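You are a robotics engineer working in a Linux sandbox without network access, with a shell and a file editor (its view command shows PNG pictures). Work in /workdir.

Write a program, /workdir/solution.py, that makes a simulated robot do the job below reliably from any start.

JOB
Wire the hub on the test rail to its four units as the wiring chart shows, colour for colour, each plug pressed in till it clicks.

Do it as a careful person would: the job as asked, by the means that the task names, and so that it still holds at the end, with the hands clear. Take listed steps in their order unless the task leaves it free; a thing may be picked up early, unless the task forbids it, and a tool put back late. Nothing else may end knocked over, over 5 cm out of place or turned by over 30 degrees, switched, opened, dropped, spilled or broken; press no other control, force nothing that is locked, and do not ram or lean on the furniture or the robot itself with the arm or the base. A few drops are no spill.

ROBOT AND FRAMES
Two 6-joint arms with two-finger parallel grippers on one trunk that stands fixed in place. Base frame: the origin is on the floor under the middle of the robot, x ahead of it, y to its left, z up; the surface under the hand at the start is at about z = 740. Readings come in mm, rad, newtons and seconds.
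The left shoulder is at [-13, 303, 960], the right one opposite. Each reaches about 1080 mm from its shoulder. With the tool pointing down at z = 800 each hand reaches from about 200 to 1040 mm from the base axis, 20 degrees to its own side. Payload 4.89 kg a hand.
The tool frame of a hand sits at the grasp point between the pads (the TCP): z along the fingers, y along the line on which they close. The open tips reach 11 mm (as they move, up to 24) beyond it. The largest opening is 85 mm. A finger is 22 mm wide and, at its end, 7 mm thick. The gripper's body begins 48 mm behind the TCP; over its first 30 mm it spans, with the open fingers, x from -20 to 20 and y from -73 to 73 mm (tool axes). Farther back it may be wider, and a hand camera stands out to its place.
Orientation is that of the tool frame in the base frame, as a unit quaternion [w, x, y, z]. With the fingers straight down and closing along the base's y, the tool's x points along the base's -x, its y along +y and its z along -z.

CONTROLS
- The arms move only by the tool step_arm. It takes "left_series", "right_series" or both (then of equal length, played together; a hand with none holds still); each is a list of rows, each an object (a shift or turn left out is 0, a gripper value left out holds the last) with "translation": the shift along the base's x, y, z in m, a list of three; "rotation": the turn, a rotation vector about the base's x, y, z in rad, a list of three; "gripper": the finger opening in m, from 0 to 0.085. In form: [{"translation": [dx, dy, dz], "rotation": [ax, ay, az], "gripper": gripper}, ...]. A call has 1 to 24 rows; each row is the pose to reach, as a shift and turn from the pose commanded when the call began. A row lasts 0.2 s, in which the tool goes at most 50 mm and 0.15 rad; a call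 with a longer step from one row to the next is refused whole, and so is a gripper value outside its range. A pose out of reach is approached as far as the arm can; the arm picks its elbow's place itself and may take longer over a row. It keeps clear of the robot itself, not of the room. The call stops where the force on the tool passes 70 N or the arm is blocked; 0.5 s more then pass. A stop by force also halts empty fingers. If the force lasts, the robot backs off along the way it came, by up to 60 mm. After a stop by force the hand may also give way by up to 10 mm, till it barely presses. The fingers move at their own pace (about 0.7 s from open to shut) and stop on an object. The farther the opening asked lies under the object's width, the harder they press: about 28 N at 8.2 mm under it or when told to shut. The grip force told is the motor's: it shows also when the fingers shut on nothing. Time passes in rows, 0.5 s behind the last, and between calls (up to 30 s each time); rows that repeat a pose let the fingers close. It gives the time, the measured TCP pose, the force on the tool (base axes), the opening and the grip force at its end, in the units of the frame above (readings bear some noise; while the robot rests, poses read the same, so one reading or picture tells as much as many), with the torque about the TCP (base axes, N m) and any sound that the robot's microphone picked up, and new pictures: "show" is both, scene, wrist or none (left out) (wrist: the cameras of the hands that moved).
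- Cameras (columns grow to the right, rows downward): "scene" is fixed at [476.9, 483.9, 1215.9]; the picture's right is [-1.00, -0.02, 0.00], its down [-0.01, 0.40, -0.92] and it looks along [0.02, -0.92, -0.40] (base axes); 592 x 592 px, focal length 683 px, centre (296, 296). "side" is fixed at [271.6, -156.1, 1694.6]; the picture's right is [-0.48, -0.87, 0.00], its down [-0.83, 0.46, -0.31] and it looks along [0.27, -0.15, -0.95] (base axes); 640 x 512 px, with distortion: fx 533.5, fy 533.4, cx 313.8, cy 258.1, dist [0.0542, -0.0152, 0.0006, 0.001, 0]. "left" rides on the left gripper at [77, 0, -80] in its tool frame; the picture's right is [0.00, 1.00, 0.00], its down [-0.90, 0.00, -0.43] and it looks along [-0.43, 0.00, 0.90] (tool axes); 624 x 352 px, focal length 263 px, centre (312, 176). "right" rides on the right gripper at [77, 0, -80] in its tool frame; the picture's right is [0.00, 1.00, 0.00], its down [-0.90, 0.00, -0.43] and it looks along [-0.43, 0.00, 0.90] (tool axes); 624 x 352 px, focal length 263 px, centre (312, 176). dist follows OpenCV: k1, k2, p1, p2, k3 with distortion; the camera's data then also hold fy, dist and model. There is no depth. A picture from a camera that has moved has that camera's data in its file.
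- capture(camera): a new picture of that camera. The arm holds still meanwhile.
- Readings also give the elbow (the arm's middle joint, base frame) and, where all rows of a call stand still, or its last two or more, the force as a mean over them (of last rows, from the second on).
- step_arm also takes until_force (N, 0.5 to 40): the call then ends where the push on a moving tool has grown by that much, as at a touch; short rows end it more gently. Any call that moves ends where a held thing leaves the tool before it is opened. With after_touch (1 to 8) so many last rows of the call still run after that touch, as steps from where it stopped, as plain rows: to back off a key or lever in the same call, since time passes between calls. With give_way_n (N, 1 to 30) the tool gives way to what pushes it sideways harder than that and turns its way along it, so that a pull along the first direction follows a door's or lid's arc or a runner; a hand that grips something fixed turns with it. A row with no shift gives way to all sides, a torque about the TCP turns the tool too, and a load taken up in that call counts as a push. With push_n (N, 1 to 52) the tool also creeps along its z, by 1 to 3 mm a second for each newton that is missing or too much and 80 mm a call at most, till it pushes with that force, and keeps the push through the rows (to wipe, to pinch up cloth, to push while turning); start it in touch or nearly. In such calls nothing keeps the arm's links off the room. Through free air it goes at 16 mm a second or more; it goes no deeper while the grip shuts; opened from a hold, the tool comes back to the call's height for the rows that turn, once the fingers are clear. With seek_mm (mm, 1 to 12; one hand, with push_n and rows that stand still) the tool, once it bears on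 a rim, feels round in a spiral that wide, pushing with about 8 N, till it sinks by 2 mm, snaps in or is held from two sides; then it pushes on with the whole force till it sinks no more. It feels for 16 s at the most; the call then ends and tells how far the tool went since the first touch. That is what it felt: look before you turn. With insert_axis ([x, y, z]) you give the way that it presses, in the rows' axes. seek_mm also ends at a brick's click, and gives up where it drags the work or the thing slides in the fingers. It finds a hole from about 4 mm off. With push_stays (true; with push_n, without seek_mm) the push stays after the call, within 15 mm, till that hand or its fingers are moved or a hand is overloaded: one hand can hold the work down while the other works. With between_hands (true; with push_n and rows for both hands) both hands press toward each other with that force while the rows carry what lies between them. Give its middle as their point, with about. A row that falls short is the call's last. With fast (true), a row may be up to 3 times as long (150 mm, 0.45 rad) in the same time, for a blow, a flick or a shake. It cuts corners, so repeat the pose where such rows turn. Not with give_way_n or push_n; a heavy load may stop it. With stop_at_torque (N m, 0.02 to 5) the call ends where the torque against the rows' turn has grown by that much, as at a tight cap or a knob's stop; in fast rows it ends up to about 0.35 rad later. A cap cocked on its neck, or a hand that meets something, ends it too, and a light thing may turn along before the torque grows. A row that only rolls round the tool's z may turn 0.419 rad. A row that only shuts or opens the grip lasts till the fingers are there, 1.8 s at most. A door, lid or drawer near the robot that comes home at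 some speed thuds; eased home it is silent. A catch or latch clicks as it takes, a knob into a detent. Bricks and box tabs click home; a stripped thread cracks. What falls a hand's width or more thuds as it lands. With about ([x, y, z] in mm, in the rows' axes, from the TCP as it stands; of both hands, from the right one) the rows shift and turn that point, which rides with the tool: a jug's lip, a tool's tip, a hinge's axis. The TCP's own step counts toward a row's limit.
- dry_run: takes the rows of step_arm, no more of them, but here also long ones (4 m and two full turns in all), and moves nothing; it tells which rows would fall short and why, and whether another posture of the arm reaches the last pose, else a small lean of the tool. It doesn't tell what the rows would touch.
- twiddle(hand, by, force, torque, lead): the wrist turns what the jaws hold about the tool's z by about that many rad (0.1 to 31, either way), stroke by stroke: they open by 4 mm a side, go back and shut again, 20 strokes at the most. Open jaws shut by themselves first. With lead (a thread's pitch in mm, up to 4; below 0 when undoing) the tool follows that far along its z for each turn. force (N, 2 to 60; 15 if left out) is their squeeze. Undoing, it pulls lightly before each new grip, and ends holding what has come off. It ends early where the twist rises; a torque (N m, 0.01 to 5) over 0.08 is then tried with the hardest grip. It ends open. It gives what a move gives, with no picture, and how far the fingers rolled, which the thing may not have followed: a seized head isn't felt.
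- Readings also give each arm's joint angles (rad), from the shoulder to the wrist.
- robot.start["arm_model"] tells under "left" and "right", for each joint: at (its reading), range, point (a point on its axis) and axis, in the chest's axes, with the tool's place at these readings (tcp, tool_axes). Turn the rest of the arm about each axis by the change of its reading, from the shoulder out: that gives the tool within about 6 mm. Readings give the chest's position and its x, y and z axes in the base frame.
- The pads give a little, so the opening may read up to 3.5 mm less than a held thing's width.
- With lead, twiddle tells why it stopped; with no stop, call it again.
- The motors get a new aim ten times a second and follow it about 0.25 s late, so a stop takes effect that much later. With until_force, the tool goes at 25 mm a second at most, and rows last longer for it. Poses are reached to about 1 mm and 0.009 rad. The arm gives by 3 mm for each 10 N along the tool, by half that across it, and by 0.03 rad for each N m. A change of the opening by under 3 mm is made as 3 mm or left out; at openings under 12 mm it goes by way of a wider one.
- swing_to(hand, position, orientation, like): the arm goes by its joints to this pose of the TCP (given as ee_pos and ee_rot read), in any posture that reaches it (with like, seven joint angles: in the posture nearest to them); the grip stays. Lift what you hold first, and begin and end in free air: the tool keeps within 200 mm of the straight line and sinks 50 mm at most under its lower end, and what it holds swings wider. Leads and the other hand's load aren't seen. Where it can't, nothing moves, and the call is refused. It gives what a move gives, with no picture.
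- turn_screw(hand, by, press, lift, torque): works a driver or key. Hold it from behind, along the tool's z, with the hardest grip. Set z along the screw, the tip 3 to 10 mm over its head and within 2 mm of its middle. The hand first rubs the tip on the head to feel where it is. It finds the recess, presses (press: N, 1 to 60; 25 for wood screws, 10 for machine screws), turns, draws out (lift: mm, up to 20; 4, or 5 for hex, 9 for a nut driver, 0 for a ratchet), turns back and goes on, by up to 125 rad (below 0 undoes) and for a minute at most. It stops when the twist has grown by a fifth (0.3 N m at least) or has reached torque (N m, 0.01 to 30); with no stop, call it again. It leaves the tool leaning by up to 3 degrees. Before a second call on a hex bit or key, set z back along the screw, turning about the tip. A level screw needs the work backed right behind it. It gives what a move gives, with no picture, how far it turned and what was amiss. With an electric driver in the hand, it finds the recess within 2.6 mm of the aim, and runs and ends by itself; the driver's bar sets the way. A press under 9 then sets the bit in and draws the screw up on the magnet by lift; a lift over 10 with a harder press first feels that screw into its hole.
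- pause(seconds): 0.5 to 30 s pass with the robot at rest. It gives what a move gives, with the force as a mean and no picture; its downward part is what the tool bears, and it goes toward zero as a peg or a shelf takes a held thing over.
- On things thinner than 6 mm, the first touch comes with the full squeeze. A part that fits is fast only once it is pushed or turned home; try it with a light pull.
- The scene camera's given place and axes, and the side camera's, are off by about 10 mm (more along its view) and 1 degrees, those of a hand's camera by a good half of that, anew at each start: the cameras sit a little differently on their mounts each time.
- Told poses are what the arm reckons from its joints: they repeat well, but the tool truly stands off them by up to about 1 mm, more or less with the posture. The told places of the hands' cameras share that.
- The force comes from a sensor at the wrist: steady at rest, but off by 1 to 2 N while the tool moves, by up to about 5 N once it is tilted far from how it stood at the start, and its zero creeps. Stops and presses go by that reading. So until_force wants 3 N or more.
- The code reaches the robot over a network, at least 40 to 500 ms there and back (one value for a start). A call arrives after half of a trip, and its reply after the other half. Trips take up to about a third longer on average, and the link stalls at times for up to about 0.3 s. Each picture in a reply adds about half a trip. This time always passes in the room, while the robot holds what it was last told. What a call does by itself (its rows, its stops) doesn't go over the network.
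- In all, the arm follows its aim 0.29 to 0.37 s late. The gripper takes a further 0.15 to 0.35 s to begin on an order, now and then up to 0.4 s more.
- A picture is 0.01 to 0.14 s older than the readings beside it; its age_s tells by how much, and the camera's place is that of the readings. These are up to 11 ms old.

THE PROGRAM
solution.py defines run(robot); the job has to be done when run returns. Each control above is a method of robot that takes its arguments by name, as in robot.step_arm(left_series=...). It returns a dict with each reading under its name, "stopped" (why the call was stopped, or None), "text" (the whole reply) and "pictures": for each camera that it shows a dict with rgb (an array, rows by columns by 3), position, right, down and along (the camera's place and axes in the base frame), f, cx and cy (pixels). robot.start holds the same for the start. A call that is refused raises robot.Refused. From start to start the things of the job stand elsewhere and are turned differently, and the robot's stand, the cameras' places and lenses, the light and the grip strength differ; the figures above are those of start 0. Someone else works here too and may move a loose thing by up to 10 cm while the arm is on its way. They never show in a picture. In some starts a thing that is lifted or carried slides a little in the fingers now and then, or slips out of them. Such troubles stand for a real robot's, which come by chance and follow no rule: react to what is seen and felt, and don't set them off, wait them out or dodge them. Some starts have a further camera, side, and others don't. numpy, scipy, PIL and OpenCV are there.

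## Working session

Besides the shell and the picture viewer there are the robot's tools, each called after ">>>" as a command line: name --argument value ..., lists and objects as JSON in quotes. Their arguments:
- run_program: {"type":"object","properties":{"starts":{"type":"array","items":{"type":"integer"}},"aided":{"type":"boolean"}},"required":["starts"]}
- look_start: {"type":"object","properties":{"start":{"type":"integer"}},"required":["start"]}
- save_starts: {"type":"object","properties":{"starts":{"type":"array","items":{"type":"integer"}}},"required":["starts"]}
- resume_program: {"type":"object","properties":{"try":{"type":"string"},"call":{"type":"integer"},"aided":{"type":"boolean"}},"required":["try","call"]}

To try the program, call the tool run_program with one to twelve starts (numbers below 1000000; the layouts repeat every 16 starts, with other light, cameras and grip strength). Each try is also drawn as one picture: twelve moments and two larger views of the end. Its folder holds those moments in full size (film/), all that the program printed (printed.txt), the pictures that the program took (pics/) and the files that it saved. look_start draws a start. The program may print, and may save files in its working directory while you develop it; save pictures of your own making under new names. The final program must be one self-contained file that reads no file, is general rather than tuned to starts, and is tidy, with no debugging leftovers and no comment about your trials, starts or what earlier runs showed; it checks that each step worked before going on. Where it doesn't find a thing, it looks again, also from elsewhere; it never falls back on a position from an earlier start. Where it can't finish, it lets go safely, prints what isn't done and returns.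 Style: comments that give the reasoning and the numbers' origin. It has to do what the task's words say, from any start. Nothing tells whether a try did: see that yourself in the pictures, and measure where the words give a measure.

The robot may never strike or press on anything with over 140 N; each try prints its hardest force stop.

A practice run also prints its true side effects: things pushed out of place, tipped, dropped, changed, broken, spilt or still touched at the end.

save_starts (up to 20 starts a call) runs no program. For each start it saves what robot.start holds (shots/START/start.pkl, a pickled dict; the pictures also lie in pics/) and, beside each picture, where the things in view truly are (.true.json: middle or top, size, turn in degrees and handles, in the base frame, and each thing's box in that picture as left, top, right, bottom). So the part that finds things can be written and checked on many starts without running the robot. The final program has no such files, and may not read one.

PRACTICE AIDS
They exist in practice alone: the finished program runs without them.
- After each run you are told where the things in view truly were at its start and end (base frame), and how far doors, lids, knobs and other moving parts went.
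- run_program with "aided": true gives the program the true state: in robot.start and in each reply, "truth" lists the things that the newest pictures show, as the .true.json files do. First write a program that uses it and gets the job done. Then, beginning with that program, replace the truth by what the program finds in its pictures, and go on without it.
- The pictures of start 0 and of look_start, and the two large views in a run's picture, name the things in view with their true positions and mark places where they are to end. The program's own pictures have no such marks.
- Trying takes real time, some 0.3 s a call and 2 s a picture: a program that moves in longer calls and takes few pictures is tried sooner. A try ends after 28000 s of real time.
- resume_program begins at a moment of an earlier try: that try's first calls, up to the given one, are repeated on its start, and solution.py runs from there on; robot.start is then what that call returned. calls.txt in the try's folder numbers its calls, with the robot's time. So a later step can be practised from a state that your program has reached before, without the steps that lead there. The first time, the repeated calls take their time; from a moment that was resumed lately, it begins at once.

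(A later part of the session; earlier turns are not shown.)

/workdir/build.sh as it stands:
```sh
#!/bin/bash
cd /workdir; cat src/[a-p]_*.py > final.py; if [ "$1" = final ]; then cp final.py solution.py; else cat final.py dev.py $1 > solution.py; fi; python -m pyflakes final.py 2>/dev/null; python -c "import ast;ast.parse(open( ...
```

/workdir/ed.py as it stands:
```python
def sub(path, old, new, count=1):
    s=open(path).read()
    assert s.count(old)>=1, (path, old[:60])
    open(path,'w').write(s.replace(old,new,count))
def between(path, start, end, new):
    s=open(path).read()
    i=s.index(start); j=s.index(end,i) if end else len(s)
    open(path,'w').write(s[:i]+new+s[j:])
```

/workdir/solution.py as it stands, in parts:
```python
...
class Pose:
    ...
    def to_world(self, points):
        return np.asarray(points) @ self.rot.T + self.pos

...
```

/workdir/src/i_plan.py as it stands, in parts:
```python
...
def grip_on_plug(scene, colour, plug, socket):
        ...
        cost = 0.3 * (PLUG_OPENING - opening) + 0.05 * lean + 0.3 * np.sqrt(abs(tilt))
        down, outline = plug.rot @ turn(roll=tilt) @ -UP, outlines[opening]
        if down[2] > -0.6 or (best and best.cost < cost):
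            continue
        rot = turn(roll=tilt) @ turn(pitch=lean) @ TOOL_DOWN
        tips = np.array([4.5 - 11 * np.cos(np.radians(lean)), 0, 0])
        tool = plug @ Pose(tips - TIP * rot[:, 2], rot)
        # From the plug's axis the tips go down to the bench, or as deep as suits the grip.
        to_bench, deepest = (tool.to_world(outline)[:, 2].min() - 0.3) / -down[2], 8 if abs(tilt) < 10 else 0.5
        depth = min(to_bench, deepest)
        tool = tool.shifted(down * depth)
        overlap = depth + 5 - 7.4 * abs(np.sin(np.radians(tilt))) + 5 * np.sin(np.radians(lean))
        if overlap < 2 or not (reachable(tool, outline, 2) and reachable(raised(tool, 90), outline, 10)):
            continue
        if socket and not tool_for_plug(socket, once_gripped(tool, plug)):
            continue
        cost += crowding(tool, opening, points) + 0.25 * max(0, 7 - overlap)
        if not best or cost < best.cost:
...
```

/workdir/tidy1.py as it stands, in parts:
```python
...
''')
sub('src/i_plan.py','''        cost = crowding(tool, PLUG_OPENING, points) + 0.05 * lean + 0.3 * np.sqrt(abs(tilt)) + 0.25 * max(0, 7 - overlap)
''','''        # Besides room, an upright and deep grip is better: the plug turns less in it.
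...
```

```bash
cd /workdir && cat src/j_job.py
```

```text
# ---------------------------------------------------------------------------------------------
# The job
# ---------------------------------------------------------------------------------------------

def camera_at(x, y, z, yaw, pitch):
    """The tool's pose that puts its camera here (it rides at 77, 0, -80)."""
    rot = turn(yaw, pitch) @ TOOL_DOWN
    return Pose(np.array([x, y, z]) - rot @ [77, 0, -80], rot)


# Camera places, as for camera_at. The first ones face the sockets from different sides and
# slopes, which tells the camera's mounting from the rail's place.
RAIL_VIEWS = [(-150, 150, 165, -42, 35), (-150, 90, 200, 20, 20), (-190, 0, 130, 0, 48),
              (-150, -90, 200, -20, 20), (-150, -105, 165, 40, 30), (-105, 0, 210, 0, 8)]
CHART_VIEWS = [(-130, 0, 240, 0, 58), (-130, 90, 270, 0, 60), (-130, -90, 270, 0, 60), (-200, 0, 320, 0, 60)]
# These show each part of the work area at least three times.
BENCH_VIEWS = [(-45, -140, 290, 0, -20), (-60, 10, 290, 0, -20), (-45, 160, 290, 0, -20),
               (-210, 190, 290, 0, -20), (-270, 70, 290, 0, -20), (-190, -50, 290, 0, -20),
               (-260, -140, 290, 0, -20)]
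# Nearer ones for a plug that those don't show; the first three see in under the units.
SECOND_VIEWS = [(-160, -130, 220, 0, 10), (-160, 20, 220, 0, 10), (-160, 170, 220, 0, 10),
                (-130, 230, 240, 0, -20), (-130, 90, 240, 0, -20), (-130, -90, 240, 0, -20)]

PARKING = -335.0        # where a waiting lead's bend is put; the bench ends at -390
ROUNDS = 70             # of looking and acting; 4 leads to park and 8 plugs need 13 at least
SNAG = 6.0              # N; a lead weighs next to nothing, so this much means it is caught

Drag = namedtuple("Drag", "cost colour grip motion")


class GiveUp(Exception):
    pass


class Wiring:
    def __init__(self, robot):
        self.hand = Hand(robot, "right")
        self.chart = {}
        self.seated = {}            # socket: colour
        self.tries = Counter()
        self.lanes = None

    # ---- Getting ready ----

    def find_rail(self):
        """Find the rail and calibrate the camera on it. The hand goes low only after this."""
        hand = self.hand
        for x, y, z in [(490, -270, 160), (520, -200, 200), (440, -300, 220), (560, -100, 200)]:
            first = hand.look(camera_at(x, y, BENCH_GUESS + z, 0, 52), grip=0)
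            rail, match = search_rail(first, Pose([x + 250, y, BENCH_GUESS], np.eye(3)), 130, 130,
                                      np.arange(-12, 13, 1.0), np.arange(-15, 16, 3.0))
            if match < 0.5:
                continue
            hand.wrist_limit = rail.pos[1] + WRIST_LIMIT
            views, rails = [first], [rail]
            for place in RAIL_VIEWS:
                views.append(hand.look(rail @ camera_at(*place)))
                rails.append(search_rail(views[-1], rail, 30, 30,
                                         np.arange(-3, 3.1, 0.5), np.arange(-12, 13, 2.0))[0])
            rail, mount, sightings, miss = fit_rail_and_mount(views, rails)
            plausible = abs(mount[:3]).max() < 25 and abs(rail.pos[2] - BENCH_GUESS) < 15
            if plausible and sightings >= 25 and miss < 0.5:
                hand.mount, hand.wrist_limit = mount, WRIST_LIMIT
                hand.work_in(rail)
                return
        raise GiveUp("the test rail was not found")

    def find_chart(self):
        for place in CHART_VIEWS:
            self.chart = read_chart(self.hand.look(camera_at(*place))) or {}
            if self.chart:
                return
        raise GiveUp("the wiring chart could not be read")

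    def survey(self):
        """Look the bench over, with the fingers shut so that they hide little."""
        hand = self.hand
        hand.move(raised(hand.aim, 100), rest=0)
        places = [camera_at(*place) for place in BENCH_VIEWS]
        nearest = np.argmin([np.linalg.norm(place.pos - hand.aim.pos) for place in places])
        looks = [Look(hand.look(place, grip=0)) for place in places[nearest:] + places[:nearest]]
        scene = Scene(looks, self.seated)
        if scene.missing() or scene.seated != self.seated:
            scene = Scene(looks + [Look(hand.look(camera_at(*place))) for place in SECOND_VIEWS], self.seated)
        self.seated = dict(scene.seated)
        return scene

    # ---- Taking hold and letting go ----

    def go_over(self, grip, distance):
        """Open the fingers and bring them to this distance from the grip."""
        self.hand.move(raised(backed(grip.tool, distance), 100), grip=grip.opening, rest=0)
        return self.hand.move(backed(grip.tool, distance), step=25, until_force=SNAG)

    def close_on(self, grip):
        """Go down into the grip, feeling for the bench, and shut. False if something was in the way."""
        hand = self.hand
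        if not hand.move(backed(grip.tool, 4), step=5, until_force=5):
            return False
        if not hand.move(backed(grip.tool, -2.5 if grip.on_bench else 0), step=0.8, until_force=4):
            if (grip.tool.pos - hand.aim.pos) @ grip.tool.rot[:, 2] > 3:
                return False
            hand.move(hand.aim.shifted(0.4 * UP))
        hand.move(grip=0, rest=7)
        return True

    def let_go(self, opening):
        """Open a little, and wider once clear, so that no cable stays caught between the fingers."""
        hand = self.hand
        hand.move(grip=opening, rest=5)
        hand.move(backed(hand.aim, 20), step=10)
        hand.move(raised(hand.aim, 110), step=15, grip=50, rest=0)

    def put_down(self, *way):
        """Carry what is held this way, or till it snags. Then lower it, clear of the units, till
        it or the fingers touch the bench, and let go."""
        hand = self.hand
        if 1 < hand.width < 19:
            hand.move(*way, step=10, until_force=SNAG)
            over = hand.aim.shifted([min(0, -60 - hand.aim.pos[0]), 0, 0])
            spot = over.shifted(-over.to_world(hand_outline(hand.width))[:, 2].min() * UP)
            if hand.move(over, spot.shifted(15 * UP), step=10, until_force=SNAG):
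                hand.move(spot.shifted(UP), step=1.5, until_force=4)
        self.let_go(PLUG_OPENING)

    # ---- Dragging a lead by its cable ----

    def drag(self, purpose, plans):
        """Carry out the best of these plans that the arm can do. Returns whether there was one."""
        hand = self.hand
        for _, colour, grip, motion in sorted(filter(None, plans), key=lambda plan: plan.cost):
            end = motion @ grip.tool
            if not hand.can_go(raised(grip.tool, 100), grip.tool, end, raised(end, 110)):
                continue
            self.tries[purpose, colour] += 1
            self.tries["wire", colour] = 0
            if self.go_over(grip, 12) and self.close_on(grip) and 1 < hand.width < 7:
                self.lanes.pop(colour, None)
                start = hand.aim.shifted(6 * UP)    # clear of cables that lie in the way
                if hand.move(start, motion @ start, step=10, until_force=SNAG):
                    hand.move(motion @ start.shifted(-4.5 * UP), step=2, until_force=5)
            self.let_go(CABLE_OPENING)
            return True
        return False

    def plan_parking(self, scene, colour):
        """A plan to draw a lead back by its bend into its lane, or None."""
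        cable, plugs = scene.cables[colour], scene.loose[colour] + scene.hidden_plugs(colour)
        ends = np.array([plug.pos for plug in plugs]) if plugs else cable[[cable[:, 0].argmax()]]
        bend = cable[cKDTree(ends).query(cable)[0].argmax()]
        lane = self.lanes[colour] if colour in self.lanes else free_lane(scene, colour, bend[1], 60)
        heading = heading_of(ends.mean(axis=0) - bend)
        motion = flat_motion(bend, heading, [PARKING, lane], heading - np.clip(heading, -60, 60))
        # A lead that has lost its U reaches further back than its bend.
        motion = motion.shifted([max(0, PARKING - 10 - motion.to_world(cable)[:, 0].min()), 0, 0])
        grip = grip_on_cable(scene, colour, motion, lambda point: 0.06 * np.linalg.norm(point - bend))
        # From the left first: the lanes keep off the wall, so they lie further left than the leads.
        return grip and Drag(grip.cost - 0.003 * lane + self.tries["park", colour], colour, grip, motion)

    def park_a_lead(self, scene):
        """Wired leads arch over the bench before the rail, and would trap what lies there. So the
        waiting leads are drawn back first. Returns whether there was one to draw back."""
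        due = [colour for colour in COLOURS if colour in scene.waiting and len(scene.cables[colour]) > 30
               and (colour in self.lanes or not is_parked(scene, colour)) and self.tries["park", colour] < 3]
        return self.drag("park", [self.plan_parking(scene, colour) for colour in due])

    def free_plug(self, scene, colour, plug):
        """Drag a plug that can't be taken where it lies, by its cable, to an open place."""
        along = way_along(scene.cables[colour], plug.pos)
        own = scene.points(colour)
        others = cKDTree(np.concatenate([scene.others(colour), own[along(own) > 120]])[:, :2])
        heading = angles(plug.rot)[0]
        new_heading = heading - np.clip(heading - np.clip(heading, -45, 45), -50, 50)

        def slack(point, motion):
            """What is to spare of the cable to a wired end, which 7 N would pull out. The cable
            leaves its socket straight, so only 85 % of its length are counted."""
            length = 0.85 * (LEAD_LENGTH - along(point))
            return min([length - np.linalg.norm(motion.to_world(point) - anchor.pos)
                        for anchor in scene.anchors(colour)], default=np.inf)

        motions = []
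        for place in itertools.product(np.arange(-290, -90, 15.0), np.arange(-130, 270, 15.0)):
            motion = flat_motion(plug.pos, heading, place, new_heading)
            way = np.linalg.norm(place - plug.pos[:2])
            # A lead springs back by some way, so each new try goes further.
            if way > 25 + 15 * self.tries["free", colour] and slack(plug.to_world([-45, 0, 0]), motion) > 0:
                gap = others.query(place)[0]
                cost = 0.01 * way + 0.1 * max(0, 40 - gap) + 0.02 * max(0, place[0] + ARCH_REACH)
                motions.append((cost, motion))
        plans = []
        for cost, motion in sorted(motions, key=lambda rated: rated[0])[:24:3]:
            grip = grip_on_cable(scene, colour, motion, lambda point: (
                0.04 * abs(along(point) - 40) if along(point) < 150 and slack(point, motion) > 0 else np.inf))
            if grip and grip.cost < CROWDED:
                plans.append(Drag(cost + grip.cost, colour, grip, motion))
        return self.drag("free", plans)

    # ---- Wiring ----

    def pick_plug(self, colour, plug, grip):
        """Take a plug, after a last look: it may have been moved. Returns its pose in the hand."""
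        hand = self.hand
        if not self.go_over(grip, 22):
            return None
        look = Look(hand.look())
        now = settled(fit_plug([look], colour, [plug], plug, np.array([3, 3, 0.1, 0.02, 0.02, 0.15]))[0])
        if np.linalg.norm(now.pos - plug.pos) > 4 or boot_seen(look, colour, now) < 0.4:
            return None
        correction = flat_motion(plug.pos, angles(plug.rot)[0], now.pos, angles(now.rot)[0])
        grip = grip._replace(tool=correction @ grip.tool)
        hand.move(backed(grip.tool, 14), rest=0)
        if not self.close_on(grip) or not 8 < hand.width < 19:       # 10 by its wide faces, 18 at most
            return None
        return once_gripped(hand.pose, now)

    def see_held(self, look, colour, held):
        """The plug's pose in the hand as this look shows it; None if it isn't plainly there."""
        before = expected = look.view.tool @ held
        for _ in range(3):
            starts = [expected] + [expected.nudged([x, 0, 0, 0, pitch, 0])
                                   for x in (-3, 3) for pitch in (-0.3, 0.3)]
            plug = fit_plug([look], colour, starts, expected, np.array([3, 1, 1, 0.03, 0.05, 0.03]))[0]
            if np.linalg.norm(plug.pos - expected.pos) < 2.5:
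                break
            expected = plug
        if boot_seen(look, colour, plug) < 0.4 or np.linalg.norm(plug.pos - expected.pos) > 2.5:
            return None
        # One picture tells the distance poorly (to 0.9 mm, and 1.5 mm too far as the pads cover
        # the body's edges). So the known distance is kept, the more the less the plug has moved.
        sight = plug.to_world([12, 0, 0]) - look.eye
        sight /= np.linalg.norm(sight)
        back = before.pos - plug.pos
        moved = np.linalg.norm(np.cross(back, sight) @ look.view.tool.rot[:, 1])
        trust = 0.9 ** 2 / (0.9 ** 2 + 0.3 ** 2 + (1.5 * moved) ** 2)
        plug = plug.shifted(sight * (trust * (back @ sight) - (1 - trust) * 1.5))
        seen = look.view.tool.inverse() @ plug
        centred = between_pads(seen, roll_in_hand(held))
        # The pads centre the plug. If it still shows aside, half of that is the camera's error,
        # which puts the socket aside just as much; keeping it in the plug's place cancels it.
        aside = seen.to_world([11, 0, 0])[1] - centred.to_world([11, 0, 0])[1]
        return centred.shifted([0, np.clip(aside / 2, -1, 1), 0])

    def draw_back(self, held):
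        """If the held plug's nose is in a socket, pull it out straight."""
        x, _, z = (self.hand.aim @ held).pos
        if x > -20 and z > 40:
            self.hand.move(self.hand.aim.shifted([-14, 0, 0]), step=1.5)

    def carry(self, socket, held, first_end):
        self.draw_back(held)
        return bool(tool_for_plug(socket, held)) and self.hand.move(
            *carry_path(self.hand.aim, held, socket, first_end), step=10, until_force=SNAG)

    def line_up(self, colour, socket, held):
        """Set the nose before the socket, by looks that show both. Returns the plug's pose in the
        hand and the tool's pose at which it would be home, or None twice."""
        hand = self.hand
        for _ in range(3):
            look = Look(hand.look())
            held = self.see_held(look, colour, held)
            home = held and tool_for_plug(socket, held)
            if not home:
                return None, None
            mouth = spot_socket(look.view, Pose(np.zeros(3), np.eye(3)), socket, 2.5)
            if mouth is not None:
                # This sighting is about as good as the rail's calibration: take their mean.
                home = home.shifted((mouth - socket_point(socket)) / 2)
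            front = home.shifted([-STAND_OFF, 0, 0])
            way, angle = front.pos - hand.aim.pos, swing_between(hand.aim, front)
            if np.linalg.norm(way) < 2.5 and np.linalg.norm(angle) < 0.08:
                break
            if not hand.move(front, step=3, until_force=SNAG):
                return None, None
        return held, home

    def press_home(self, home):
        """Push the nose in, in steps of up to 5 N (the arm gives), till the latch clicks.

        The slot takes it with a force that rises to 15 N over 4.5 mm, while the rim doesn't yield.
        Each step also gives way to the sideways force, so the slot's bevel centres the nose."""
        hand = self.hand
        hand.move(home.shifted([-10.5, 0, 0]), step=3, rest=3)
        zero, touch, force = hand.force, None, np.zeros(3)
        # At 3 mm beyond home the plug has slid in the fingers, and they are about to meet the unit.
        while hand.pose.pos[0] < home.pos[0] + 3 and not hand.clicked:
            hand.move(hand.aim.shifted([1.5, *(0.2 * force[1:] * (touch is not None))]), rest=3)
            force = hand.force - zero
            if touch is None and -force[0] > 2:
                touch = hand.pose.pos[0]
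            if -force[0] > 11.5 and -force[0] > min(26, 11.5 + 5 * max(0, hand.pose.pos[0] - touch - 0.7)):
                break
        clicked = hand.clicked
        hand.move(hand.aim.shifted([hand.pose.pos[0] - hand.aim.pos[0], 0, 0]), step=1.5, rest=2)
        return clicked

    def insert(self, colour, socket, held):
        """Try for the slot, which takes the nose from 1 mm and 3 degrees off: at the aim, then
        round it, and with more and less of a tilted grip's roll (no picture tells it that well)."""
        hand, roll = self.hand, roll_in_hand(held)
        for side, up, share in [(0, 0, 1), (0, -1, 1), (0, 1, 1), (0, 0, 1.2),
                                (-1, 0, 1), (1, 0, 1), (0, 0, 0.5)]:
            held, home = self.line_up(colour, socket, between_pads(held, share * roll))
            if not home:
                return False
            if self.press_home(home.shifted([0, side, up])):
                return True
            hand.move(hand.aim.shifted([home.pos[0] - STAND_OFF - hand.aim.pos[0], 0, 0]), step=2)
        return False

    def wire(self, scene, colour, plug, socket, grip):
        """Take a plug to its socket. Returns False, with nothing moved, if the arm can't."""
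        hand, first_end = self.hand, scene.ends_left(colour) == 2
        path = carry_path(grip.tool, once_gripped(grip.tool, plug), socket, first_end)
        if not hand.can_go(raised(grip.tool, 100), grip.tool, *path):
            return False
        self.tries["wire", colour] += 1
        held = self.pick_plug(colour, plug, grip)
        if not held or hand.width < 13:
            self.let_go(PLUG_OPENING)
        elif self.carry(socket, held, first_end) and self.insert(colour, socket, held):
            self.seated[socket] = colour
            self.tries["wire", colour] = self.tries["free", colour] = 0
            self.let_go(PLUG_OPENING)
        else:
            # Back to where it was taken, which is a free place, for a fresh grip.
            self.put_down(raised(hand.aim, CARRY_HEIGHT), raised(grip.tool, CARRY_HEIGHT))
        return True

    # ---- Bettering the lie of a lead that can't be wired as it is ----

    def lift_and_lay(self, scene, colour, plug, *way):
        """Take a plug from above, however it is rolled, bring it through these poses and put it
        down. Returns whether it could be taken."""
        hand = self.hand
        grip = grip_on_plug(scene, colour, unrolled(plug), None)
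        if not grip or grip.cost > 10:
            return False
        over, path = raised(grip.tool, 100), [pose @ unrolled(plug).inverse() @ grip.tool for pose in way]
        if not hand.can_go(over, grip.tool, over, *path):
            return False
        self.tries["lift", colour] += 1
        held = self.pick_plug(colour, plug, grip)
        if not held:
            self.let_go(PLUG_OPENING)
            return True
        self.draw_back(held)
        self.put_down(raised(hand.aim, CARRY_HEIGHT), *path)
        self.lanes.pop(colour, None)
        for count in ("park", "free", "wire"):
            self.tries[count, colour] = 0
        return True

    def lay_flat(self, scene, colour, plug):
        """The cable's twist may hold a begun lead's plug on edge, and it springs back if it is
        tipped over. So it is lifted till the cable is nearly tight and bends sharply at the boot.
        Some of that bend stays, and its lever lays the plug on its face."""
        anchor, = scene.anchors(colour)
        high = Pose([-130, max(anchor.pos[1], WRIST_LIMIT), 0], np.eye(3))
        aside = (high.to_world([-21, 0, 0]) - anchor.to_world([-21, 0, 0]))[:2]
        # Of the 308 mm of cable between the sleeves, 28 are left for the bends.
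        high.pos[2] = SOCKET_HEIGHT + np.sqrt(280 ** 2 - aside @ aside)
        back = Pose([*plug.pos[:2], CARRY_HEIGHT], turn(angles(plug.rot)[0]))
        return self.lift_and_lay(scene, colour, plug, high, back)

    def lay_anew(self, scene, colour):
        """Lift a lead by one plug, even a wired one, till it hangs free of the others and
        untwists; then lay it in the widest gap."""
        lane = free_lane(scene, colour, 50, 150)
        way = Pose([-230, lane, 295], np.eye(3)), Pose([-190, lane, 25], np.eye(3))
        plugs = sorted(scene.anchors(colour) or scene.loose[colour], key=lambda plug: -plug.rot[2, 2])
        return any(self.lift_and_lay(scene, colour, plug, *way) for plug in plugs)

    # ---- Deciding what to do ----

    def options(self, scene, colour):
        """Each way to go on with a lead, best first, as (cost, plug, socket, grip or None)."""
        sockets = [socket for socket in self.chart[colour] if socket not in scene.seated]
        options = []
        for plug, socket in itertools.product(scene.loose[colour], sockets):
            grip = grip_on_plug(scene, colour, plug, socket)
            cost = min(grip.cost, 8) if grip else 8
            if len(sockets) == 2:
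                cost += trouble_of_start(scene, colour, plug, socket, self.chart, scene.waiting)
            options.append((cost, plug, socket, grip))
        options += [(25, plug, None, None) for plug in scene.hidden_plugs(colour)]
        return sorted(options, key=lambda option: option[0])

    def go_on_with(self, scene, colour, options):
        """Wire an end of this lead, or else better its lie. Returns whether anything was done."""
        failed, freed, lifted = (self.tries[count, colour] for count in ("wire", "free", "lift"))
        begun = scene.ends_left(colour) == 1
        for _, plug, socket, grip in options:
            cost = grip.cost if grip and failed < 2 else np.inf
            if cost < ROOMY and self.wire(scene, colour, plug, socket, grip):
                return True
            on_edge = abs(angles(plug.rot)[2]) > 45
            if begun and on_edge and lifted < 3 and self.lay_flat(scene, colour, plug):
                return True
            if freed < 2 and self.free_plug(scene, colour, plug):
                return True
            if cost < CROWDED + 2 * lifted and self.wire(scene, colour, plug, socket, grip):
                return True
        return lifted < 5 and self.lay_anew(scene, colour)

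    def wire_an_end(self, scene):
        """Finish a lead that is begun, else begin the one that leaves the least trouble."""
        plans = []
        for colour in filter(scene.ends_left, COLOURS):
            options = self.options(scene, colour)
            rank = options[0][0] if options else 30
            rank += 4 * self.tries["lift", colour] + outlook(scene, self.chart, scene.waiting - {colour})
            plans.append((colour in scene.waiting, rank, colour, options))
        return any(self.go_on_with(scene, colour, options) for _, _, colour, options in sorted(plans))

    def work(self):
        self.find_rail()
        self.find_chart()
        for _ in range(ROUNDS):
            scene = self.survey()
            if len(self.seated) == len(SOCKETS):
                return
            if self.lanes is None:
                self.lanes = lanes(scene)
            if not (self.park_a_lead(scene) or self.wire_an_end(scene)):
                # Nothing is left to try: start counting afresh.
                self.tries = Counter(idle=self.tries["idle"] + 1)
                if self.tries["idle"] > 3:
                    break
        raise GiveUp("no way was found to go on")


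def run(robot):
    job = Wiring(robot)
    try:
        # The right arm does the job; the left one may start in its way, and goes to its own side.
        left = Hand(robot, "left")
        if not any(left.move(Pose([420, y, 1120], TOOL_DOWN)) for y in (330, 400)):
            raise GiveUp("the left arm could not make room")
        job.work()
    except (GiveUp, robot.Refused) as reason:
        job.put_down()
        print("Not done:", reason, "- still empty:", ", ".join(s for s in SOCKETS if s not in job.seated))
```

```bash
cd /workdir && python - <<'E'
from ed import sub
sub('src/i_plan.py','''        to_bench, deepest = (tool.to_world(outline)[:, 2].min() - 0.3) / -down[2], 8 if abs(tilt) < 10 else 0.5
''','''        to_bench = (tool.to_world(outline)[:, 2].min() - 0.3) / -down[2]
        deepest = 8 if abs(tilt) < 10 else 0.5
''')
E
./build.sh final && awk 'length>110' solution.py | wc -l && mkdir -p keep/src_035 && cp src/[a-p]_*.py keep/src_035/ && cat dev.py | head -80; cat sm.py
```

```text
0


# ======================= DEV ONLY =======================
import pickle as _pk, time as _tm, traceback as _tb
_LOG = open('log.txt', 'w')
_REC = []
ROUNDS = 36
def _fmt(x):
    if isinstance(x, Pose): return '<%s|%s>' % (','.join('%.1f' % v for v in x.pos), ','.join('%.0f' % v for v in angles(x.rot if x.rot[2, 2] > -0.3 else x.rot @ TOOL_DOWN)))
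    if isinstance(x, Grip): return 'G(%.1f %s)' % (x.cost, _fmt(x.tool))
    if isinstance(x, (tuple, list)): return '[' + ' '.join(_fmt(v) for v in x) + ']'
    if isinstance(x, np.ndarray): return str(np.round(x, 1).tolist())
    if isinstance(x, (float, np.floating)): return '%.2f' % x
    if isinstance(x, (Scene, Look, View)): return ''
    return str(x)
def _log(*a):
    _LOG.write(' '.join(_fmt(v) for v in a) + '\n'); _LOG.flush()
_G = [0]; _N = [0]; _FEED = None
_move = Hand.move
def _dmove(self, *t, **k):
    if not hasattr(self.robot, '_wrapped'):
        f = self.robot.step_arm
        def g(**kw):
            _N[0] += 1
            r = f(**kw)
            _G[0] = max(_G[0], r.get('right_gripper_force', 0))
            bad = [k for k in r if 'leant' in k]
            if bad: _log('  !!', _N[0], bad); print('LEANT', bad)
            return r
        self.robot.step_arm = g; self.robot._wrapped = 1
    ok = _move(self, *t, **k)
    r = self.reply
    if k.get('rest') == 3 and _FEED is not None: _FEED.append((self.pose.pos, self.force))
    elif (not ok and (k.get('step') != 0.8 or np.linalg.norm(t[-1].pos - self.aim.pos) > 5.5)) or r.get('heard') or k.get('rest') == 7:
        _log('    call', _N[0], 't', r['time_s'], self.pose, 'w', self.width, 'F', self.force, (r['stopped'] or ('' if ok else 'SHORT'))[:70].replace('stopped in row', '').replace('(right hand)', ''), r.get('heard') or '')
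    return ok
Hand.move = _dmove
def _wrap(name):
    f = getattr(Wiring, name)
    def g(self, *a):
        _log(' >' + name, _N[0], *a)
        out = f(self, *a)
        if out is not None and out is not True: _log(' <' + name, out)
        return out
    setattr(Wiring, name, g)
for _n in ('free_plug', 'wire', 'lay_anew', 'lay_flat', 'put_down'): _wrap(_n)
_over = Wiring.go_over
def _dover(self, grip, d):
    if d == 12: _log(' >drag', _N[0], grip)
    return _over(self, grip, d)
Wiring.go_over = _dover
_can = Hand.can_go
def _dcan(self, *t):
    out = _can(self, *t); _N[0] += 1
    if not out: _log('  =cannot', _N[0], t)
    return out
Hand.can_go = _dcan
def _wrapout(name):
    f = getattr(Wiring, name)
    def g(self, *a):
        out = f(self, *a)
        _log('  =' + name, _N[0], out)
        return out
    setattr(Wiring, name, g)
for _n in ('line_up', 'carry', 'pick_plug'): _wrapout(_n)
_press = Wiring.press_home
def _dpress(self, home):
    global _FEED
    _FEED = []
    out = _press(self, home)
    z = _FEED[0][1]
    _log('  =press', _N[0], 'CLICK' if out else 'miss', ' '.join('%.1f:%.0f' % (p[0] - home.pos[0], z[0] - f[0]) for p, f in _FEED if z[0] - f[0] > 2), 'yz', (_FEED[-1][0] - home.pos)[1:], (_FEED[-1][1] - z)[1:], 'w', self.hand.width)
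    _FEED = None
    return out
Wiring.press_home = _dpress
def _wrapfn(name, show):
    f = globals()[name]
    def g(*a):
        out = f(*a)
        _log('   ', name, show(out))
# one line a run: the sequence of actions
import sys,glob,re
for d in sorted(sum((glob.glob(f'/workdir/runs/{a}_start*') for a in sys.argv[1:]),[])):
    out=[];last=None
    try: L=open(d+'/log.txt').read().split('\n')
    except: continue
    for l in L:
        if l.startswith('SURVEY') and 'LOST' in l: out.append('LOST')
        elif l.startswith(' >free_plug'): out.append('free:'+l.split()[2][0]); last='free'
        elif l.startswith(' >drag'):
            if last!='free': out.append('d')
            last=None
        elif l.startswith(' >wire'):
            m=re.search(r'\d+ +(\w+) <.*?> (\w+ ?\d?) G\(([\d.]+)',l); out.append('%s>%s%s'%(m[1][0],m[2][:1]+m[2].strip()[-1] if 'HUB' in m[2] else m[2][:3],'(%s)'%m[3] if float(m[3])>2.5 else ''))
        elif '=press' in l:
            f=max([int(x.split(':')[1]) for x in l.split() if ':' in x and x[0] in '-0123456789']+[0])
            out[-1]+=('!' if 'CLICK' in l else 'x')+(str(f) if f>16 and 'CLICK' in l else '')
        elif '=carry' in l and 'False' in l: out[-1]+='[carry]'
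        elif '=line_up' in l and 'None' in l: out[-1]+='[line]'
        elif '=pick_plug' in l and 'None' in l: out[-1]+='[pick]'
        elif l.startswith(' >topple'): out.append('topple')
        elif l.startswith(' >') and not l.startswith(' >put_back') and not l.startswith(' >put_down'): out.append(l.split()[0][1:])
        elif 'pop' in l.split()[-1:] or 'thud' in l: out.append(l.split()[-1].upper())
        elif '=cannot' in l: out[-1]+='[cannot]'
        elif l.startswith(' <') and 'False' in l: out[-1]+='~'
        elif 'SHORT' in l: out.append('SHORT')
        elif '!!' in l: out.append('LEANT')
        elif 'Traceback' in l: out.append('CRASH')
    print(d.split('/')[-1],' '.join(out),L[-2][9:13] if len(L)>1 else '')
```

>>> run_program --starts '[108,109,110,111,112,113,114,115]'

```text
start 108: the program ran to its end; ended at 1310 s after 509 calls; force stops 0; side effects: none; picture: runs/035_start108/film.png
truly, at the start (base frame, mm): red signal lead middle [556.0, -302.0, 743.0]; red lead plug middle [652.0, -296.0, 745.0], turned -100.0 degrees; red lead plug middle [643.0, -343.0, 745.0], turned -100.0 degrees; yellow signal lead middle [488.0, -135.0, 743.0]; yellow lead plug middle [572.0, -81.0, 745.0], turned -66.0 degrees; yellow lead plug middle [574.0, -114.0, 745.0], turned -60.0 degrees; green signal lead middle [640.0, -368.0, 743.0]; green lead plug middle [715.0, -308.0, 745.0], turned -103.0 degrees; green lead plug middle [704.0, -355.0, 745.0], turned -103.0 degrees; blue signal lead middle [533.0, -228.0, 743.0]; blue lead plug middle [623.0, -203.0, 745.0], turned -90.0 degrees; blue lead plug middle [630.0, -249.0, 745.0], turned -90.0 degrees; tail servo middle [637.0, 78.0, 762.0], turned 0.0 degrees; tail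 servo middle [637.0, 130.0, 762.0], turned 0.0 degrees; servo arm middle [537.0, 181.0, 759.0], turned -90.0 degrees; thumb nut middle [537.0, 235.0, 764.0], turned -90.0 degrees
truly, at the end (base frame, mm): red signal lead middle [660.0, -155.0, 779.0]; red lead plug middle [728.0, -252.0, 794.0], turned -95.0 degrees; red lead plug middle [729.0, -65.0, 794.0], turned -89.0 degrees; yellow signal lead middle [655.0, -217.0, 781.0]; yellow lead plug middle [729.0, -286.0, 794.0], turned -94.0 degrees; yellow lead plug middle [728.0, -146.0, 794.0], turned -85.0 degrees; green signal lead middle [658.0, -321.0, 776.0]; green lead plug middle [729.0, -219.0, 794.0], turned -90.0 degrees; green lead plug middle [729.0, -394.0, 794.0], turned -94.0 degrees; blue signal lead middle [642.0, -398.0, 779.0]; blue lead plug middle [728.0, -321.0, 794.0], turned -88.0 degrees; blue lead plug middle [729.0, -475.0, 794.0], turned -91.0 degrees; wiring chart middle [881.0, -181.0, 873.0], turned -90.0 degrees; servo arm middle [537.0, 289.0, 759.0], turned -90.0 degrees; thumb nut middle [537.0, 235.0, 764.0], turned -90.0 degrees; clamp bar middle [537.0, 385.0, 746.0], turned -90.0 degrees

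start 109: the program ran to its end; ended at 841 s after 362 calls; force stops 0; side effects: none; picture: runs/035_start109/film.png
truly, at the start (base frame, mm): red signal lead middle [563.0, -316.0, 743.0]; red lead plug middle [659.0, -306.0, 745.0], turned -99.0 degrees; red lead plug middle [652.0, -354.0, 745.0], turned -99.0 degrees; yellow signal lead middle [446.0, -135.0, 743.0]; yellow lead plug middle [547.0, -94.0, 745.0], turned -79.0 degrees; yellow lead plug middle [528.0, -194.0, 745.0], turned -109.0 degrees; green signal lead middle [576.0, -435.0, 743.0]; green lead plug middle [672.0, -431.0, 745.0], turned -101.0 degrees; green lead plug middle [663.0, -478.0, 745.0], turned -101.0 degrees; blue signal lead middle [475.0, -226.0, 743.0]; blue lead plug middle [568.0, -222.0, 745.0], turned -100.0 degrees; blue lead plug middle [567.0, -262.0, 745.0], turned -101.0 degrees; tail servo middle [587.0, 78.0, 762.0], turned 0.0 degrees; tail servo middle [587.0, 130.0, 762.0], turned 0.0 degrees; servo arm middle [487.0, 181.0, 759.0], turned -90.0 degrees; thumb nut middle [487.0, 235.0, 764.0], turned -90.0 degrees
truly, at the end (base frame, mm): red signal lead middle [612.0, -157.0, 781.0]; red lead plug middle [679.0, -253.0, 794.0], turned -91.0 degrees; red lead plug middle [679.0, -65.0, 794.0], turned -90.0 degrees; yellow signal lead middle [591.0, -218.0, 780.0]; yellow lead plug middle [678.0, -145.0, 794.0], turned -88.0 degrees; yellow lead plug middle [679.0, -287.0, 794.0], turned -90.0 degrees; green signal lead middle [595.0, -306.0, 779.0]; green lead plug middle [678.0, -220.0, 794.0], turned -85.0 degrees; green lead plug middle [678.0, -394.0, 794.0], turned -95.0 degrees; blue signal lead middle [592.0, -398.0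, 779.0]; blue lead plug middle [678.0, -321.0, 794.0], turned -88.0 degrees; blue lead plug middle [679.0, -475.0, 794.0], turned -90.0 degrees; wiring chart middle [868.0, -279.0, 873.0], turned -93.0 degrees; servo arm middle [487.0, 289.0, 759.0], turned -90.0 degrees; thumb nut middle [487.0, 235.0, 764.0], turned -90.0 degrees; clamp bar middle [487.0, 385.0, 746.0], turned -90.0 degrees

start 110: the program ran to its end; ended at 1403 s after 506 calls; force stops 0; side effects: none; picture: runs/035_start110/film.png
truly, at the start (base frame, mm): red signal lead middle [512.0, -332.0, 744.0]; red lead plug middle [604.0, -338.0, 745.0], turned -110.0 degrees; red lead plug middle [599.0, -381.0, 745.0], turned -107.0 degrees; yellow signal lead middle [474.0, -35.0, 743.0]; yellow lead plug middle [566.0, -65.0, 745.0], turned -122.0 degrees; yellow lead plug middle [540.0, -106.0, 745.0], turned -122.0 degrees; green signal lead middle [424.0, -390.0, 743.0]; green lead plug middle [511.0, -413.0, 745.0], turned -117.0 degrees; green lead plug middle [509.0, -433.0, 745.0], turned -107.0 degrees; blue signal lead middle [521.0, -255.0, 745.0]; blue lead plug middle [600.0, -197.0, 745.0], turned -68.0 degrees; blue lead plug middle [614.0, -243.0, 745.0], turned -67.0 degrees; tail servo middle [587.0, 78.0, 762.0], turned 0.0 degrees; tail servo middle [587.0, 130.0, 762.0], turned 0.0 degrees; servo arm middle [487.0, 181.0, 759.0], turned -90.0 degrees; thumb nut middle [487.0, 235.0, 764.0], turned -90.0 degrees
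truly, at the end (base frame, mm): red signal lead middle [631.0, -151.0, 781.0]; red lead plug middle [679.0, -65.0, 794.0], turned 90.0 degrees; red lead plug middle [679.0, -252.0, 794.0], turned -91.0 degrees; yellow signal lead middle [606.0, -220.0, 779.0]; yellow lead plug middle [679.0, -287.0, 794.0], turned -91.0 degrees; yellow lead plug middle [679.0, -146.0, 794.0], turned -86.0 degrees; green signal lead middle [611.0, -303.0, 781.0]; green lead plug middle [678.0, -393.0, 794.0], turned -96.0 degrees; green lead plug middle [679.0, -219.0, 794.0], turned -90.0 degrees; blue signal lead middle [593.0, -397.0, 777.0]; blue lead plug middle [679.0, -321.0, 794.0], turned -90.0 degrees; blue lead plug middle [679.0, -475.0, 794.0], turned -90.0 degrees; wiring chart middle [871.0, -260.0, 873.0], turned -90.0 degrees; servo arm middle [487.0, 289.0, 759.0], turned -90.0 degrees; thumb nut middle [487.0, 235.0, 764.0], turned -90.0 degrees; peg strip middle [487.0, 235.0, 749.0], turned -90.0 degrees

start 111: the program ran to its end; ended at 912 s after 413 calls; force stops 0; side effects: none; picture: runs/035_start111/film.png
truly, at the start (base frame, mm): red signal lead middle [474.0, -338.0, 743.0]; red lead plug middle [548.0, -275.0, 745.0], turned -64.0 degrees; red lead plug middle [569.0, -318.0, 745.0], turned -64.0 degrees; yellow signal lead middle [548.0, -122.0, 743.0]; yellow lead plug middle [640.0, -91.0, 745.0], turned -85.0 degrees; yellow lead plug middle [644.0, -139.0, 745.0], turned -85.0 degrees; green signal lead middle [556.0, -347.0, 743.0]; green lead plug middle [647.0, -312.0, 745.0], turned -120.0 degrees; green lead plug middle [623.0, -353.0, 745.0], turned -120.0 degrees; blue signal lead middle [578.0, -202.0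, 743.0]; blue lead plug middle [675.0, -206.0, 745.0], turned -107.0 degrees; blue lead plug middle [661.0, -252.0, 745.0], turned -107.0 degrees; tail servo middle [587.0, 78.0, 762.0], turned 0.0 degrees; tail servo middle [587.0, 130.0, 762.0], turned 0.0 degrees; servo arm middle [487.0, 181.0, 759.0], turned -90.0 degrees; thumb nut middle [487.0, 235.0, 764.0], turned -90.0 degrees
truly, at the end (base frame, mm): red signal lead middle [610.0, -158.0, 782.0]; red lead plug middle [679.0, -253.0, 794.0], turned -91.0 degrees; red lead plug middle [679.0, -65.0, 794.0], turned -89.0 degrees; yellow signal lead middle [606.0, -218.0, 782.0]; yellow lead plug middle [679.0, -286.0, 794.0], turned -91.0 degrees; yellow lead plug middle [679.0, -145.0, 794.0], turned -87.0 degrees; green signal lead middle [607.0, -321.0, 773.0]; green lead plug middle [679.0, -219.0, 794.0], turned -89.0 degrees; green lead plug middle [679.0, -395.0, 794.0], turned -90.0 degrees; blue signal lead middle [593.0, -398.0, 779.0]; blue lead plug middle [679.0, -321.0, 794.0], turned -89.0 degrees; blue lead plug middle [679.0, -475.0, 794.0], turned -91.0 degrees; wiring chart middle [859.0, -286.0, 873.0], turned -87.0 degrees; servo arm middle [487.0, 289.0, 759.0], turned -90.0 degrees; thumb nut middle [487.0, 235.0, 764.0], turned -90.0 degrees; clamp bar middle [487.0, 385.0, 746.0], turned -90.0 degrees

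start 112: the program ran to its end; ended at 868 s after 369 calls; force stops 0; side effects: none; picture: runs/035_start112/film.png
truly, at the start (base frame, mm): red signal lead middle [569.0, -298.0, 743.0]; red lead plug middle [663.0, -274.0, 745.0], turned -90.0 degrees; red lead plug middle [663.0, -322.0, 745.0], turned -90.0 degrees; yellow signal lead middle [551.0, -53.0, 743.0]; yellow lead plug middle [646.0, -34.0, 745.0], turned -93.0 degrees; yellow lead plug middle [644.0, -82.0, 745.0], turned -93.0 degrees; green signal lead middle [533.0, -487.0, 743.0]; green lead plug middle [616.0, -438.0, 745.0], turned -73.0 degrees; green lead plug middle [629.0, -484.0, 745.0], turned -73.0 degrees; blue signal lead middle [564.0, -174.0, 743.0]; blue lead plug middle [661.0, -174.0, 745.0], turned -105.0 degrees; blue lead plug middle [648.0, -221.0, 745.0], turned -105.0 degrees; tail servo middle [587.0, 78.0, 762.0], turned 0.0 degrees; tail servo middle [587.0, 130.0, 762.0], turned 0.0 degrees; servo arm middle [487.0, 181.0, 759.0], turned -90.0 degrees; thumb nut middle [487.0, 235.0, 764.0], turned -90.0 degrees
truly, at the end (base frame, mm): red signal lead middle [612.0, -160.0, 780.0]; red lead plug middle [679.0, -253.0, 794.0], turned -90.0 degrees; red lead plug middle [678.0, -66.0, 794.0], turned -85.0 degrees; yellow signal lead middle [605.0, -217.0, 782.0]; yellow lead plug middle [679.0, -286.0, 794.0], turned -94.0 degrees; yellow lead plug middle [679.0, -145.0, 794.0], turned -88.0 degrees; green signal lead middle [596.0, -305.0, 779.0]; green lead plug middle [679.0, -219.0, 794.0], turned -89.0 degrees; green lead plug middle [679.0, -394.0, 794.0], turned -94.0 degrees; blue signal lead middle [592.0, -395.0, 779.0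]; blue lead plug middle [679.0, -321.0, 794.0], turned -90.0 degrees; blue lead plug middle [679.0, -474.0, 794.0], turned -94.0 degrees; wiring chart middle [845.0, -331.0, 873.0], turned -91.0 degrees; servo arm middle [487.0, 289.0, 759.0], turned -90.0 degrees; thumb nut middle [487.0, 235.0, 764.0], turned -90.0 degrees; clamp bar middle [487.0, 385.0, 746.0], turned -90.0 degrees

start 113: the program ran to its end; ended at 1077 s after 407 calls; force stops 0; side effects: none; picture: runs/035_start113/film.png
truly, at the start (base frame, mm): red signal lead middle [532.0, -321.0, 743.0]; red lead plug middle [628.0, -312.0, 745.0], turned -99.0 degrees; red lead plug middle [621.0, -360.0, 745.0], turned -99.0 degrees; yellow signal lead middle [446.0, -145.0, 744.0]; yellow lead plug middle [535.0, -106.0, 745.0], turned -79.0 degrees; yellow lead plug middle [540.0, -151.0, 745.0], turned -79.0 degrees; green signal lead middle [570.0, -392.0, 743.0]; green lead plug middle [668.0, -409.0, 745.0], turned -125.0 degrees; green lead plug middle [641.0, -448.0, 745.0], turned -125.0 degrees; blue signal lead middle [523.0, -156.0, 743.0]; blue lead plug middle [620.0, -142.0, 745.0], turned -97.0 degrees; blue lead plug middle [612.0, -190.0, 745.0], turned -96.0 degrees; tail servo middle [587.0, 78.0, 762.0], turned 0.0 degrees; tail servo middle [587.0, 130.0, 762.0], turned 0.0 degrees; wiring chart middle [855.0, -181.0, 873.0], turned -92.0 degrees; servo arm middle [487.0, 181.0, 759.0], turned -90.0 degrees
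truly, at the end (base frame, mm): red signal lead middle [613.0, -154.0, 778.0]; red lead plug middle [678.0, -251.0, 794.0], turned -96.0 degrees; red lead plug middle [679.0, -65.0, 794.0], turned -90.0 degrees; yellow signal lead middle [592.0, -216.0, 779.0]; yellow lead plug middle [679.0, -145.0, 794.0], turned -89.0 degrees; yellow lead plug middle [679.0, -287.0, 794.0], turned -90.0 degrees; green signal lead middle [597.0, -310.0, 777.0]; green lead plug middle [679.0, -219.0, 794.0], turned -90.0 degrees; green lead plug middle [679.0, -394.0, 794.0], turned -95.0 degrees; blue signal lead middle [593.0, -395.0, 776.0]; blue lead plug middle [679.0, -321.0, 794.0], turned -90.0 degrees; blue lead plug middle [679.0, -474.0, 794.0], turned -94.0 degrees; wiring chart middle [855.0, -181.0, 873.0], turned -92.0 degrees; servo arm middle [487.0, 289.0, 759.0], turned -90.0 degrees; thumb nut middle [487.0, 235.0, 764.0], turned -90.0 degrees; peg strip middle [487.0, 235.0, 749.0], turned -90.0 degrees

start 114: the program ran to its end; ended at 1048 s after 415 calls; force stops 0; side effects: none; picture: runs/035_start114/film.png
truly, at the start (base frame, mm): red signal lead middle [534.0, -329.0, 743.0]; red lead plug middle [631.0, -334.0, 745.0], turned -107.0 degrees; red lead plug middle [617.0, -380.0, 745.0], turned -107.0 degrees; yellow signal lead middle [468.0, -126.0, 743.0]; yellow lead plug middle [551.0, -76.0, 745.0], turned -73.0 degrees; yellow lead plug middle [565.0, -121.0, 745.0], turned -73.0 degrees; green signal lead middle [565.0, -418.0, 743.0]; green lead plug middle [660.0, -432.0, 745.0], turned -113.0 degrees; green lead plug middle [641.0, -476.0, 745.0], turned -113.0 degrees; blue signal lead middle [572.0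, -210.0, 743.0]; blue lead plug middle [667.0, -193.0, 745.0], turned -94.0 degrees; blue lead plug middle [664.0, -240.0, 745.0], turned -94.0 degrees; tail servo middle [587.0, 78.0, 762.0], turned 0.0 degrees; tail servo middle [587.0, 130.0, 762.0], turned 0.0 degrees; servo arm middle [487.0, 181.0, 759.0], turned -90.0 degrees; thumb nut middle [487.0, 235.0, 764.0], turned -90.0 degrees
truly, at the end (base frame, mm): red signal lead middle [613.0, -158.0, 775.0]; red lead plug middle [679.0, -253.0, 794.0], turned -91.0 degrees; red lead plug middle [678.0, -65.0, 793.0], turned -90.0 degrees; yellow signal lead middle [606.0, -218.0, 782.0]; yellow lead plug middle [679.0, -287.0, 794.0], turned -91.0 degrees; yellow lead plug middle [679.0, -145.0, 794.0], turned -89.0 degrees; green signal lead middle [596.0, -306.0, 778.0]; green lead plug middle [679.0, -219.0, 794.0], turned -89.0 degrees; green lead plug middle [679.0, -394.0, 794.0], turned -93.0 degrees; blue signal lead middle [592.0, -398.0, 780.0]; blue lead plug middle [679.0, -321.0, 794.0], turned -89.0 degrees; blue lead plug middle [679.0, -475.0, 794.0], turned -90.0 degrees; wiring chart middle [851.0, -282.0, 873.0], turned -93.0 degrees; servo arm middle [487.0, 289.0, 759.0], turned -90.0 degrees; thumb nut middle [487.0, 235.0, 764.0], turned -90.0 degrees; clamp bar middle [487.0, 385.0, 746.0], turned -90.0 degrees

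start 115: the program ran to its end; ended at 947 s after 363 calls; force stops 0; side effects: none; picture: runs/035_start115/film.png
truly, at the start (base frame, mm): red signal lead middle [658.0, -272.0, 743.0]; red lead plug middle [753.0, -289.0, 745.0], turned -114.0 degrees; red lead plug middle [734.0, -333.0, 745.0], turned -114.0 degrees; yellow signal lead middle [537.0, -102.0, 743.0]; yellow lead plug middle [633.0, -108.0, 745.0], turned -108.0 degrees; yellow lead plug middle [619.0, -154.0, 745.0], turned -108.0 degrees; green signal lead middle [621.0, -431.0, 743.0]; green lead plug middle [716.0, -417.0, 745.0], turned -96.0 degrees; green lead plug middle [711.0, -465.0, 745.0], turned -96.0 degrees; blue signal lead middle [672.0, -176.0, 743.0]; blue lead plug middle [752.0, -117.0, 745.0], turned -74.0 degrees; blue lead plug middle [764.0, -163.0, 745.0], turned -74.0 degrees; tail servo middle [687.0, 78.0, 762.0], turned 0.0 degrees; servo arm middle [587.0, 181.0, 759.0], turned -90.0 degrees; tail servo middle [687.0, 130.0, 762.0], turned 0.0 degrees; thumb nut middle [587.0, 235.0, 764.0], turned -90.0 degrees
truly, at the end (base frame, mm): red signal lead middle [711.0, -160.0, 782.0]; red lead plug middle [779.0, -253.0, 794.0], turned -91.0 degrees; red lead plug middle [778.0, -66.0, 794.0], turned -84.0 degrees; yellow signal lead middle [691.0, -217.0, 781.0]; yellow lead plug middle [779.0, -145.0, 794.0], turned -90.0 degrees; yellow lead plug middle [779.0, -287.0, 794.0], turned -91.0 degrees; green signal lead middle [696.0, -307.0, 779.0]; green lead plug middle [779.0, -219.0, 794.0], turned -89.0 degrees; green lead plug middle [779.0, -395.0, 794.0], turned -91.0 degrees; blue signal lead middle [692.0, -401.0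, 780.0]; blue lead plug middle [779.0, -321.0, 794.0], turned -89.0 degrees; blue lead plug middle [779.0, -474.0, 794.0], turned -94.0 degrees; wiring chart middle [961.0, -146.0, 873.0], turned -90.0 degrees; tail servo middle [687.0, 78.0, 762.0], turned 0.0 degrees; servo arm middle [587.0, 289.0, 759.0], turned -90.0 degrees; thumb nut middle [587.0, 235.0, 764.0], turned -90.0 degrees
```

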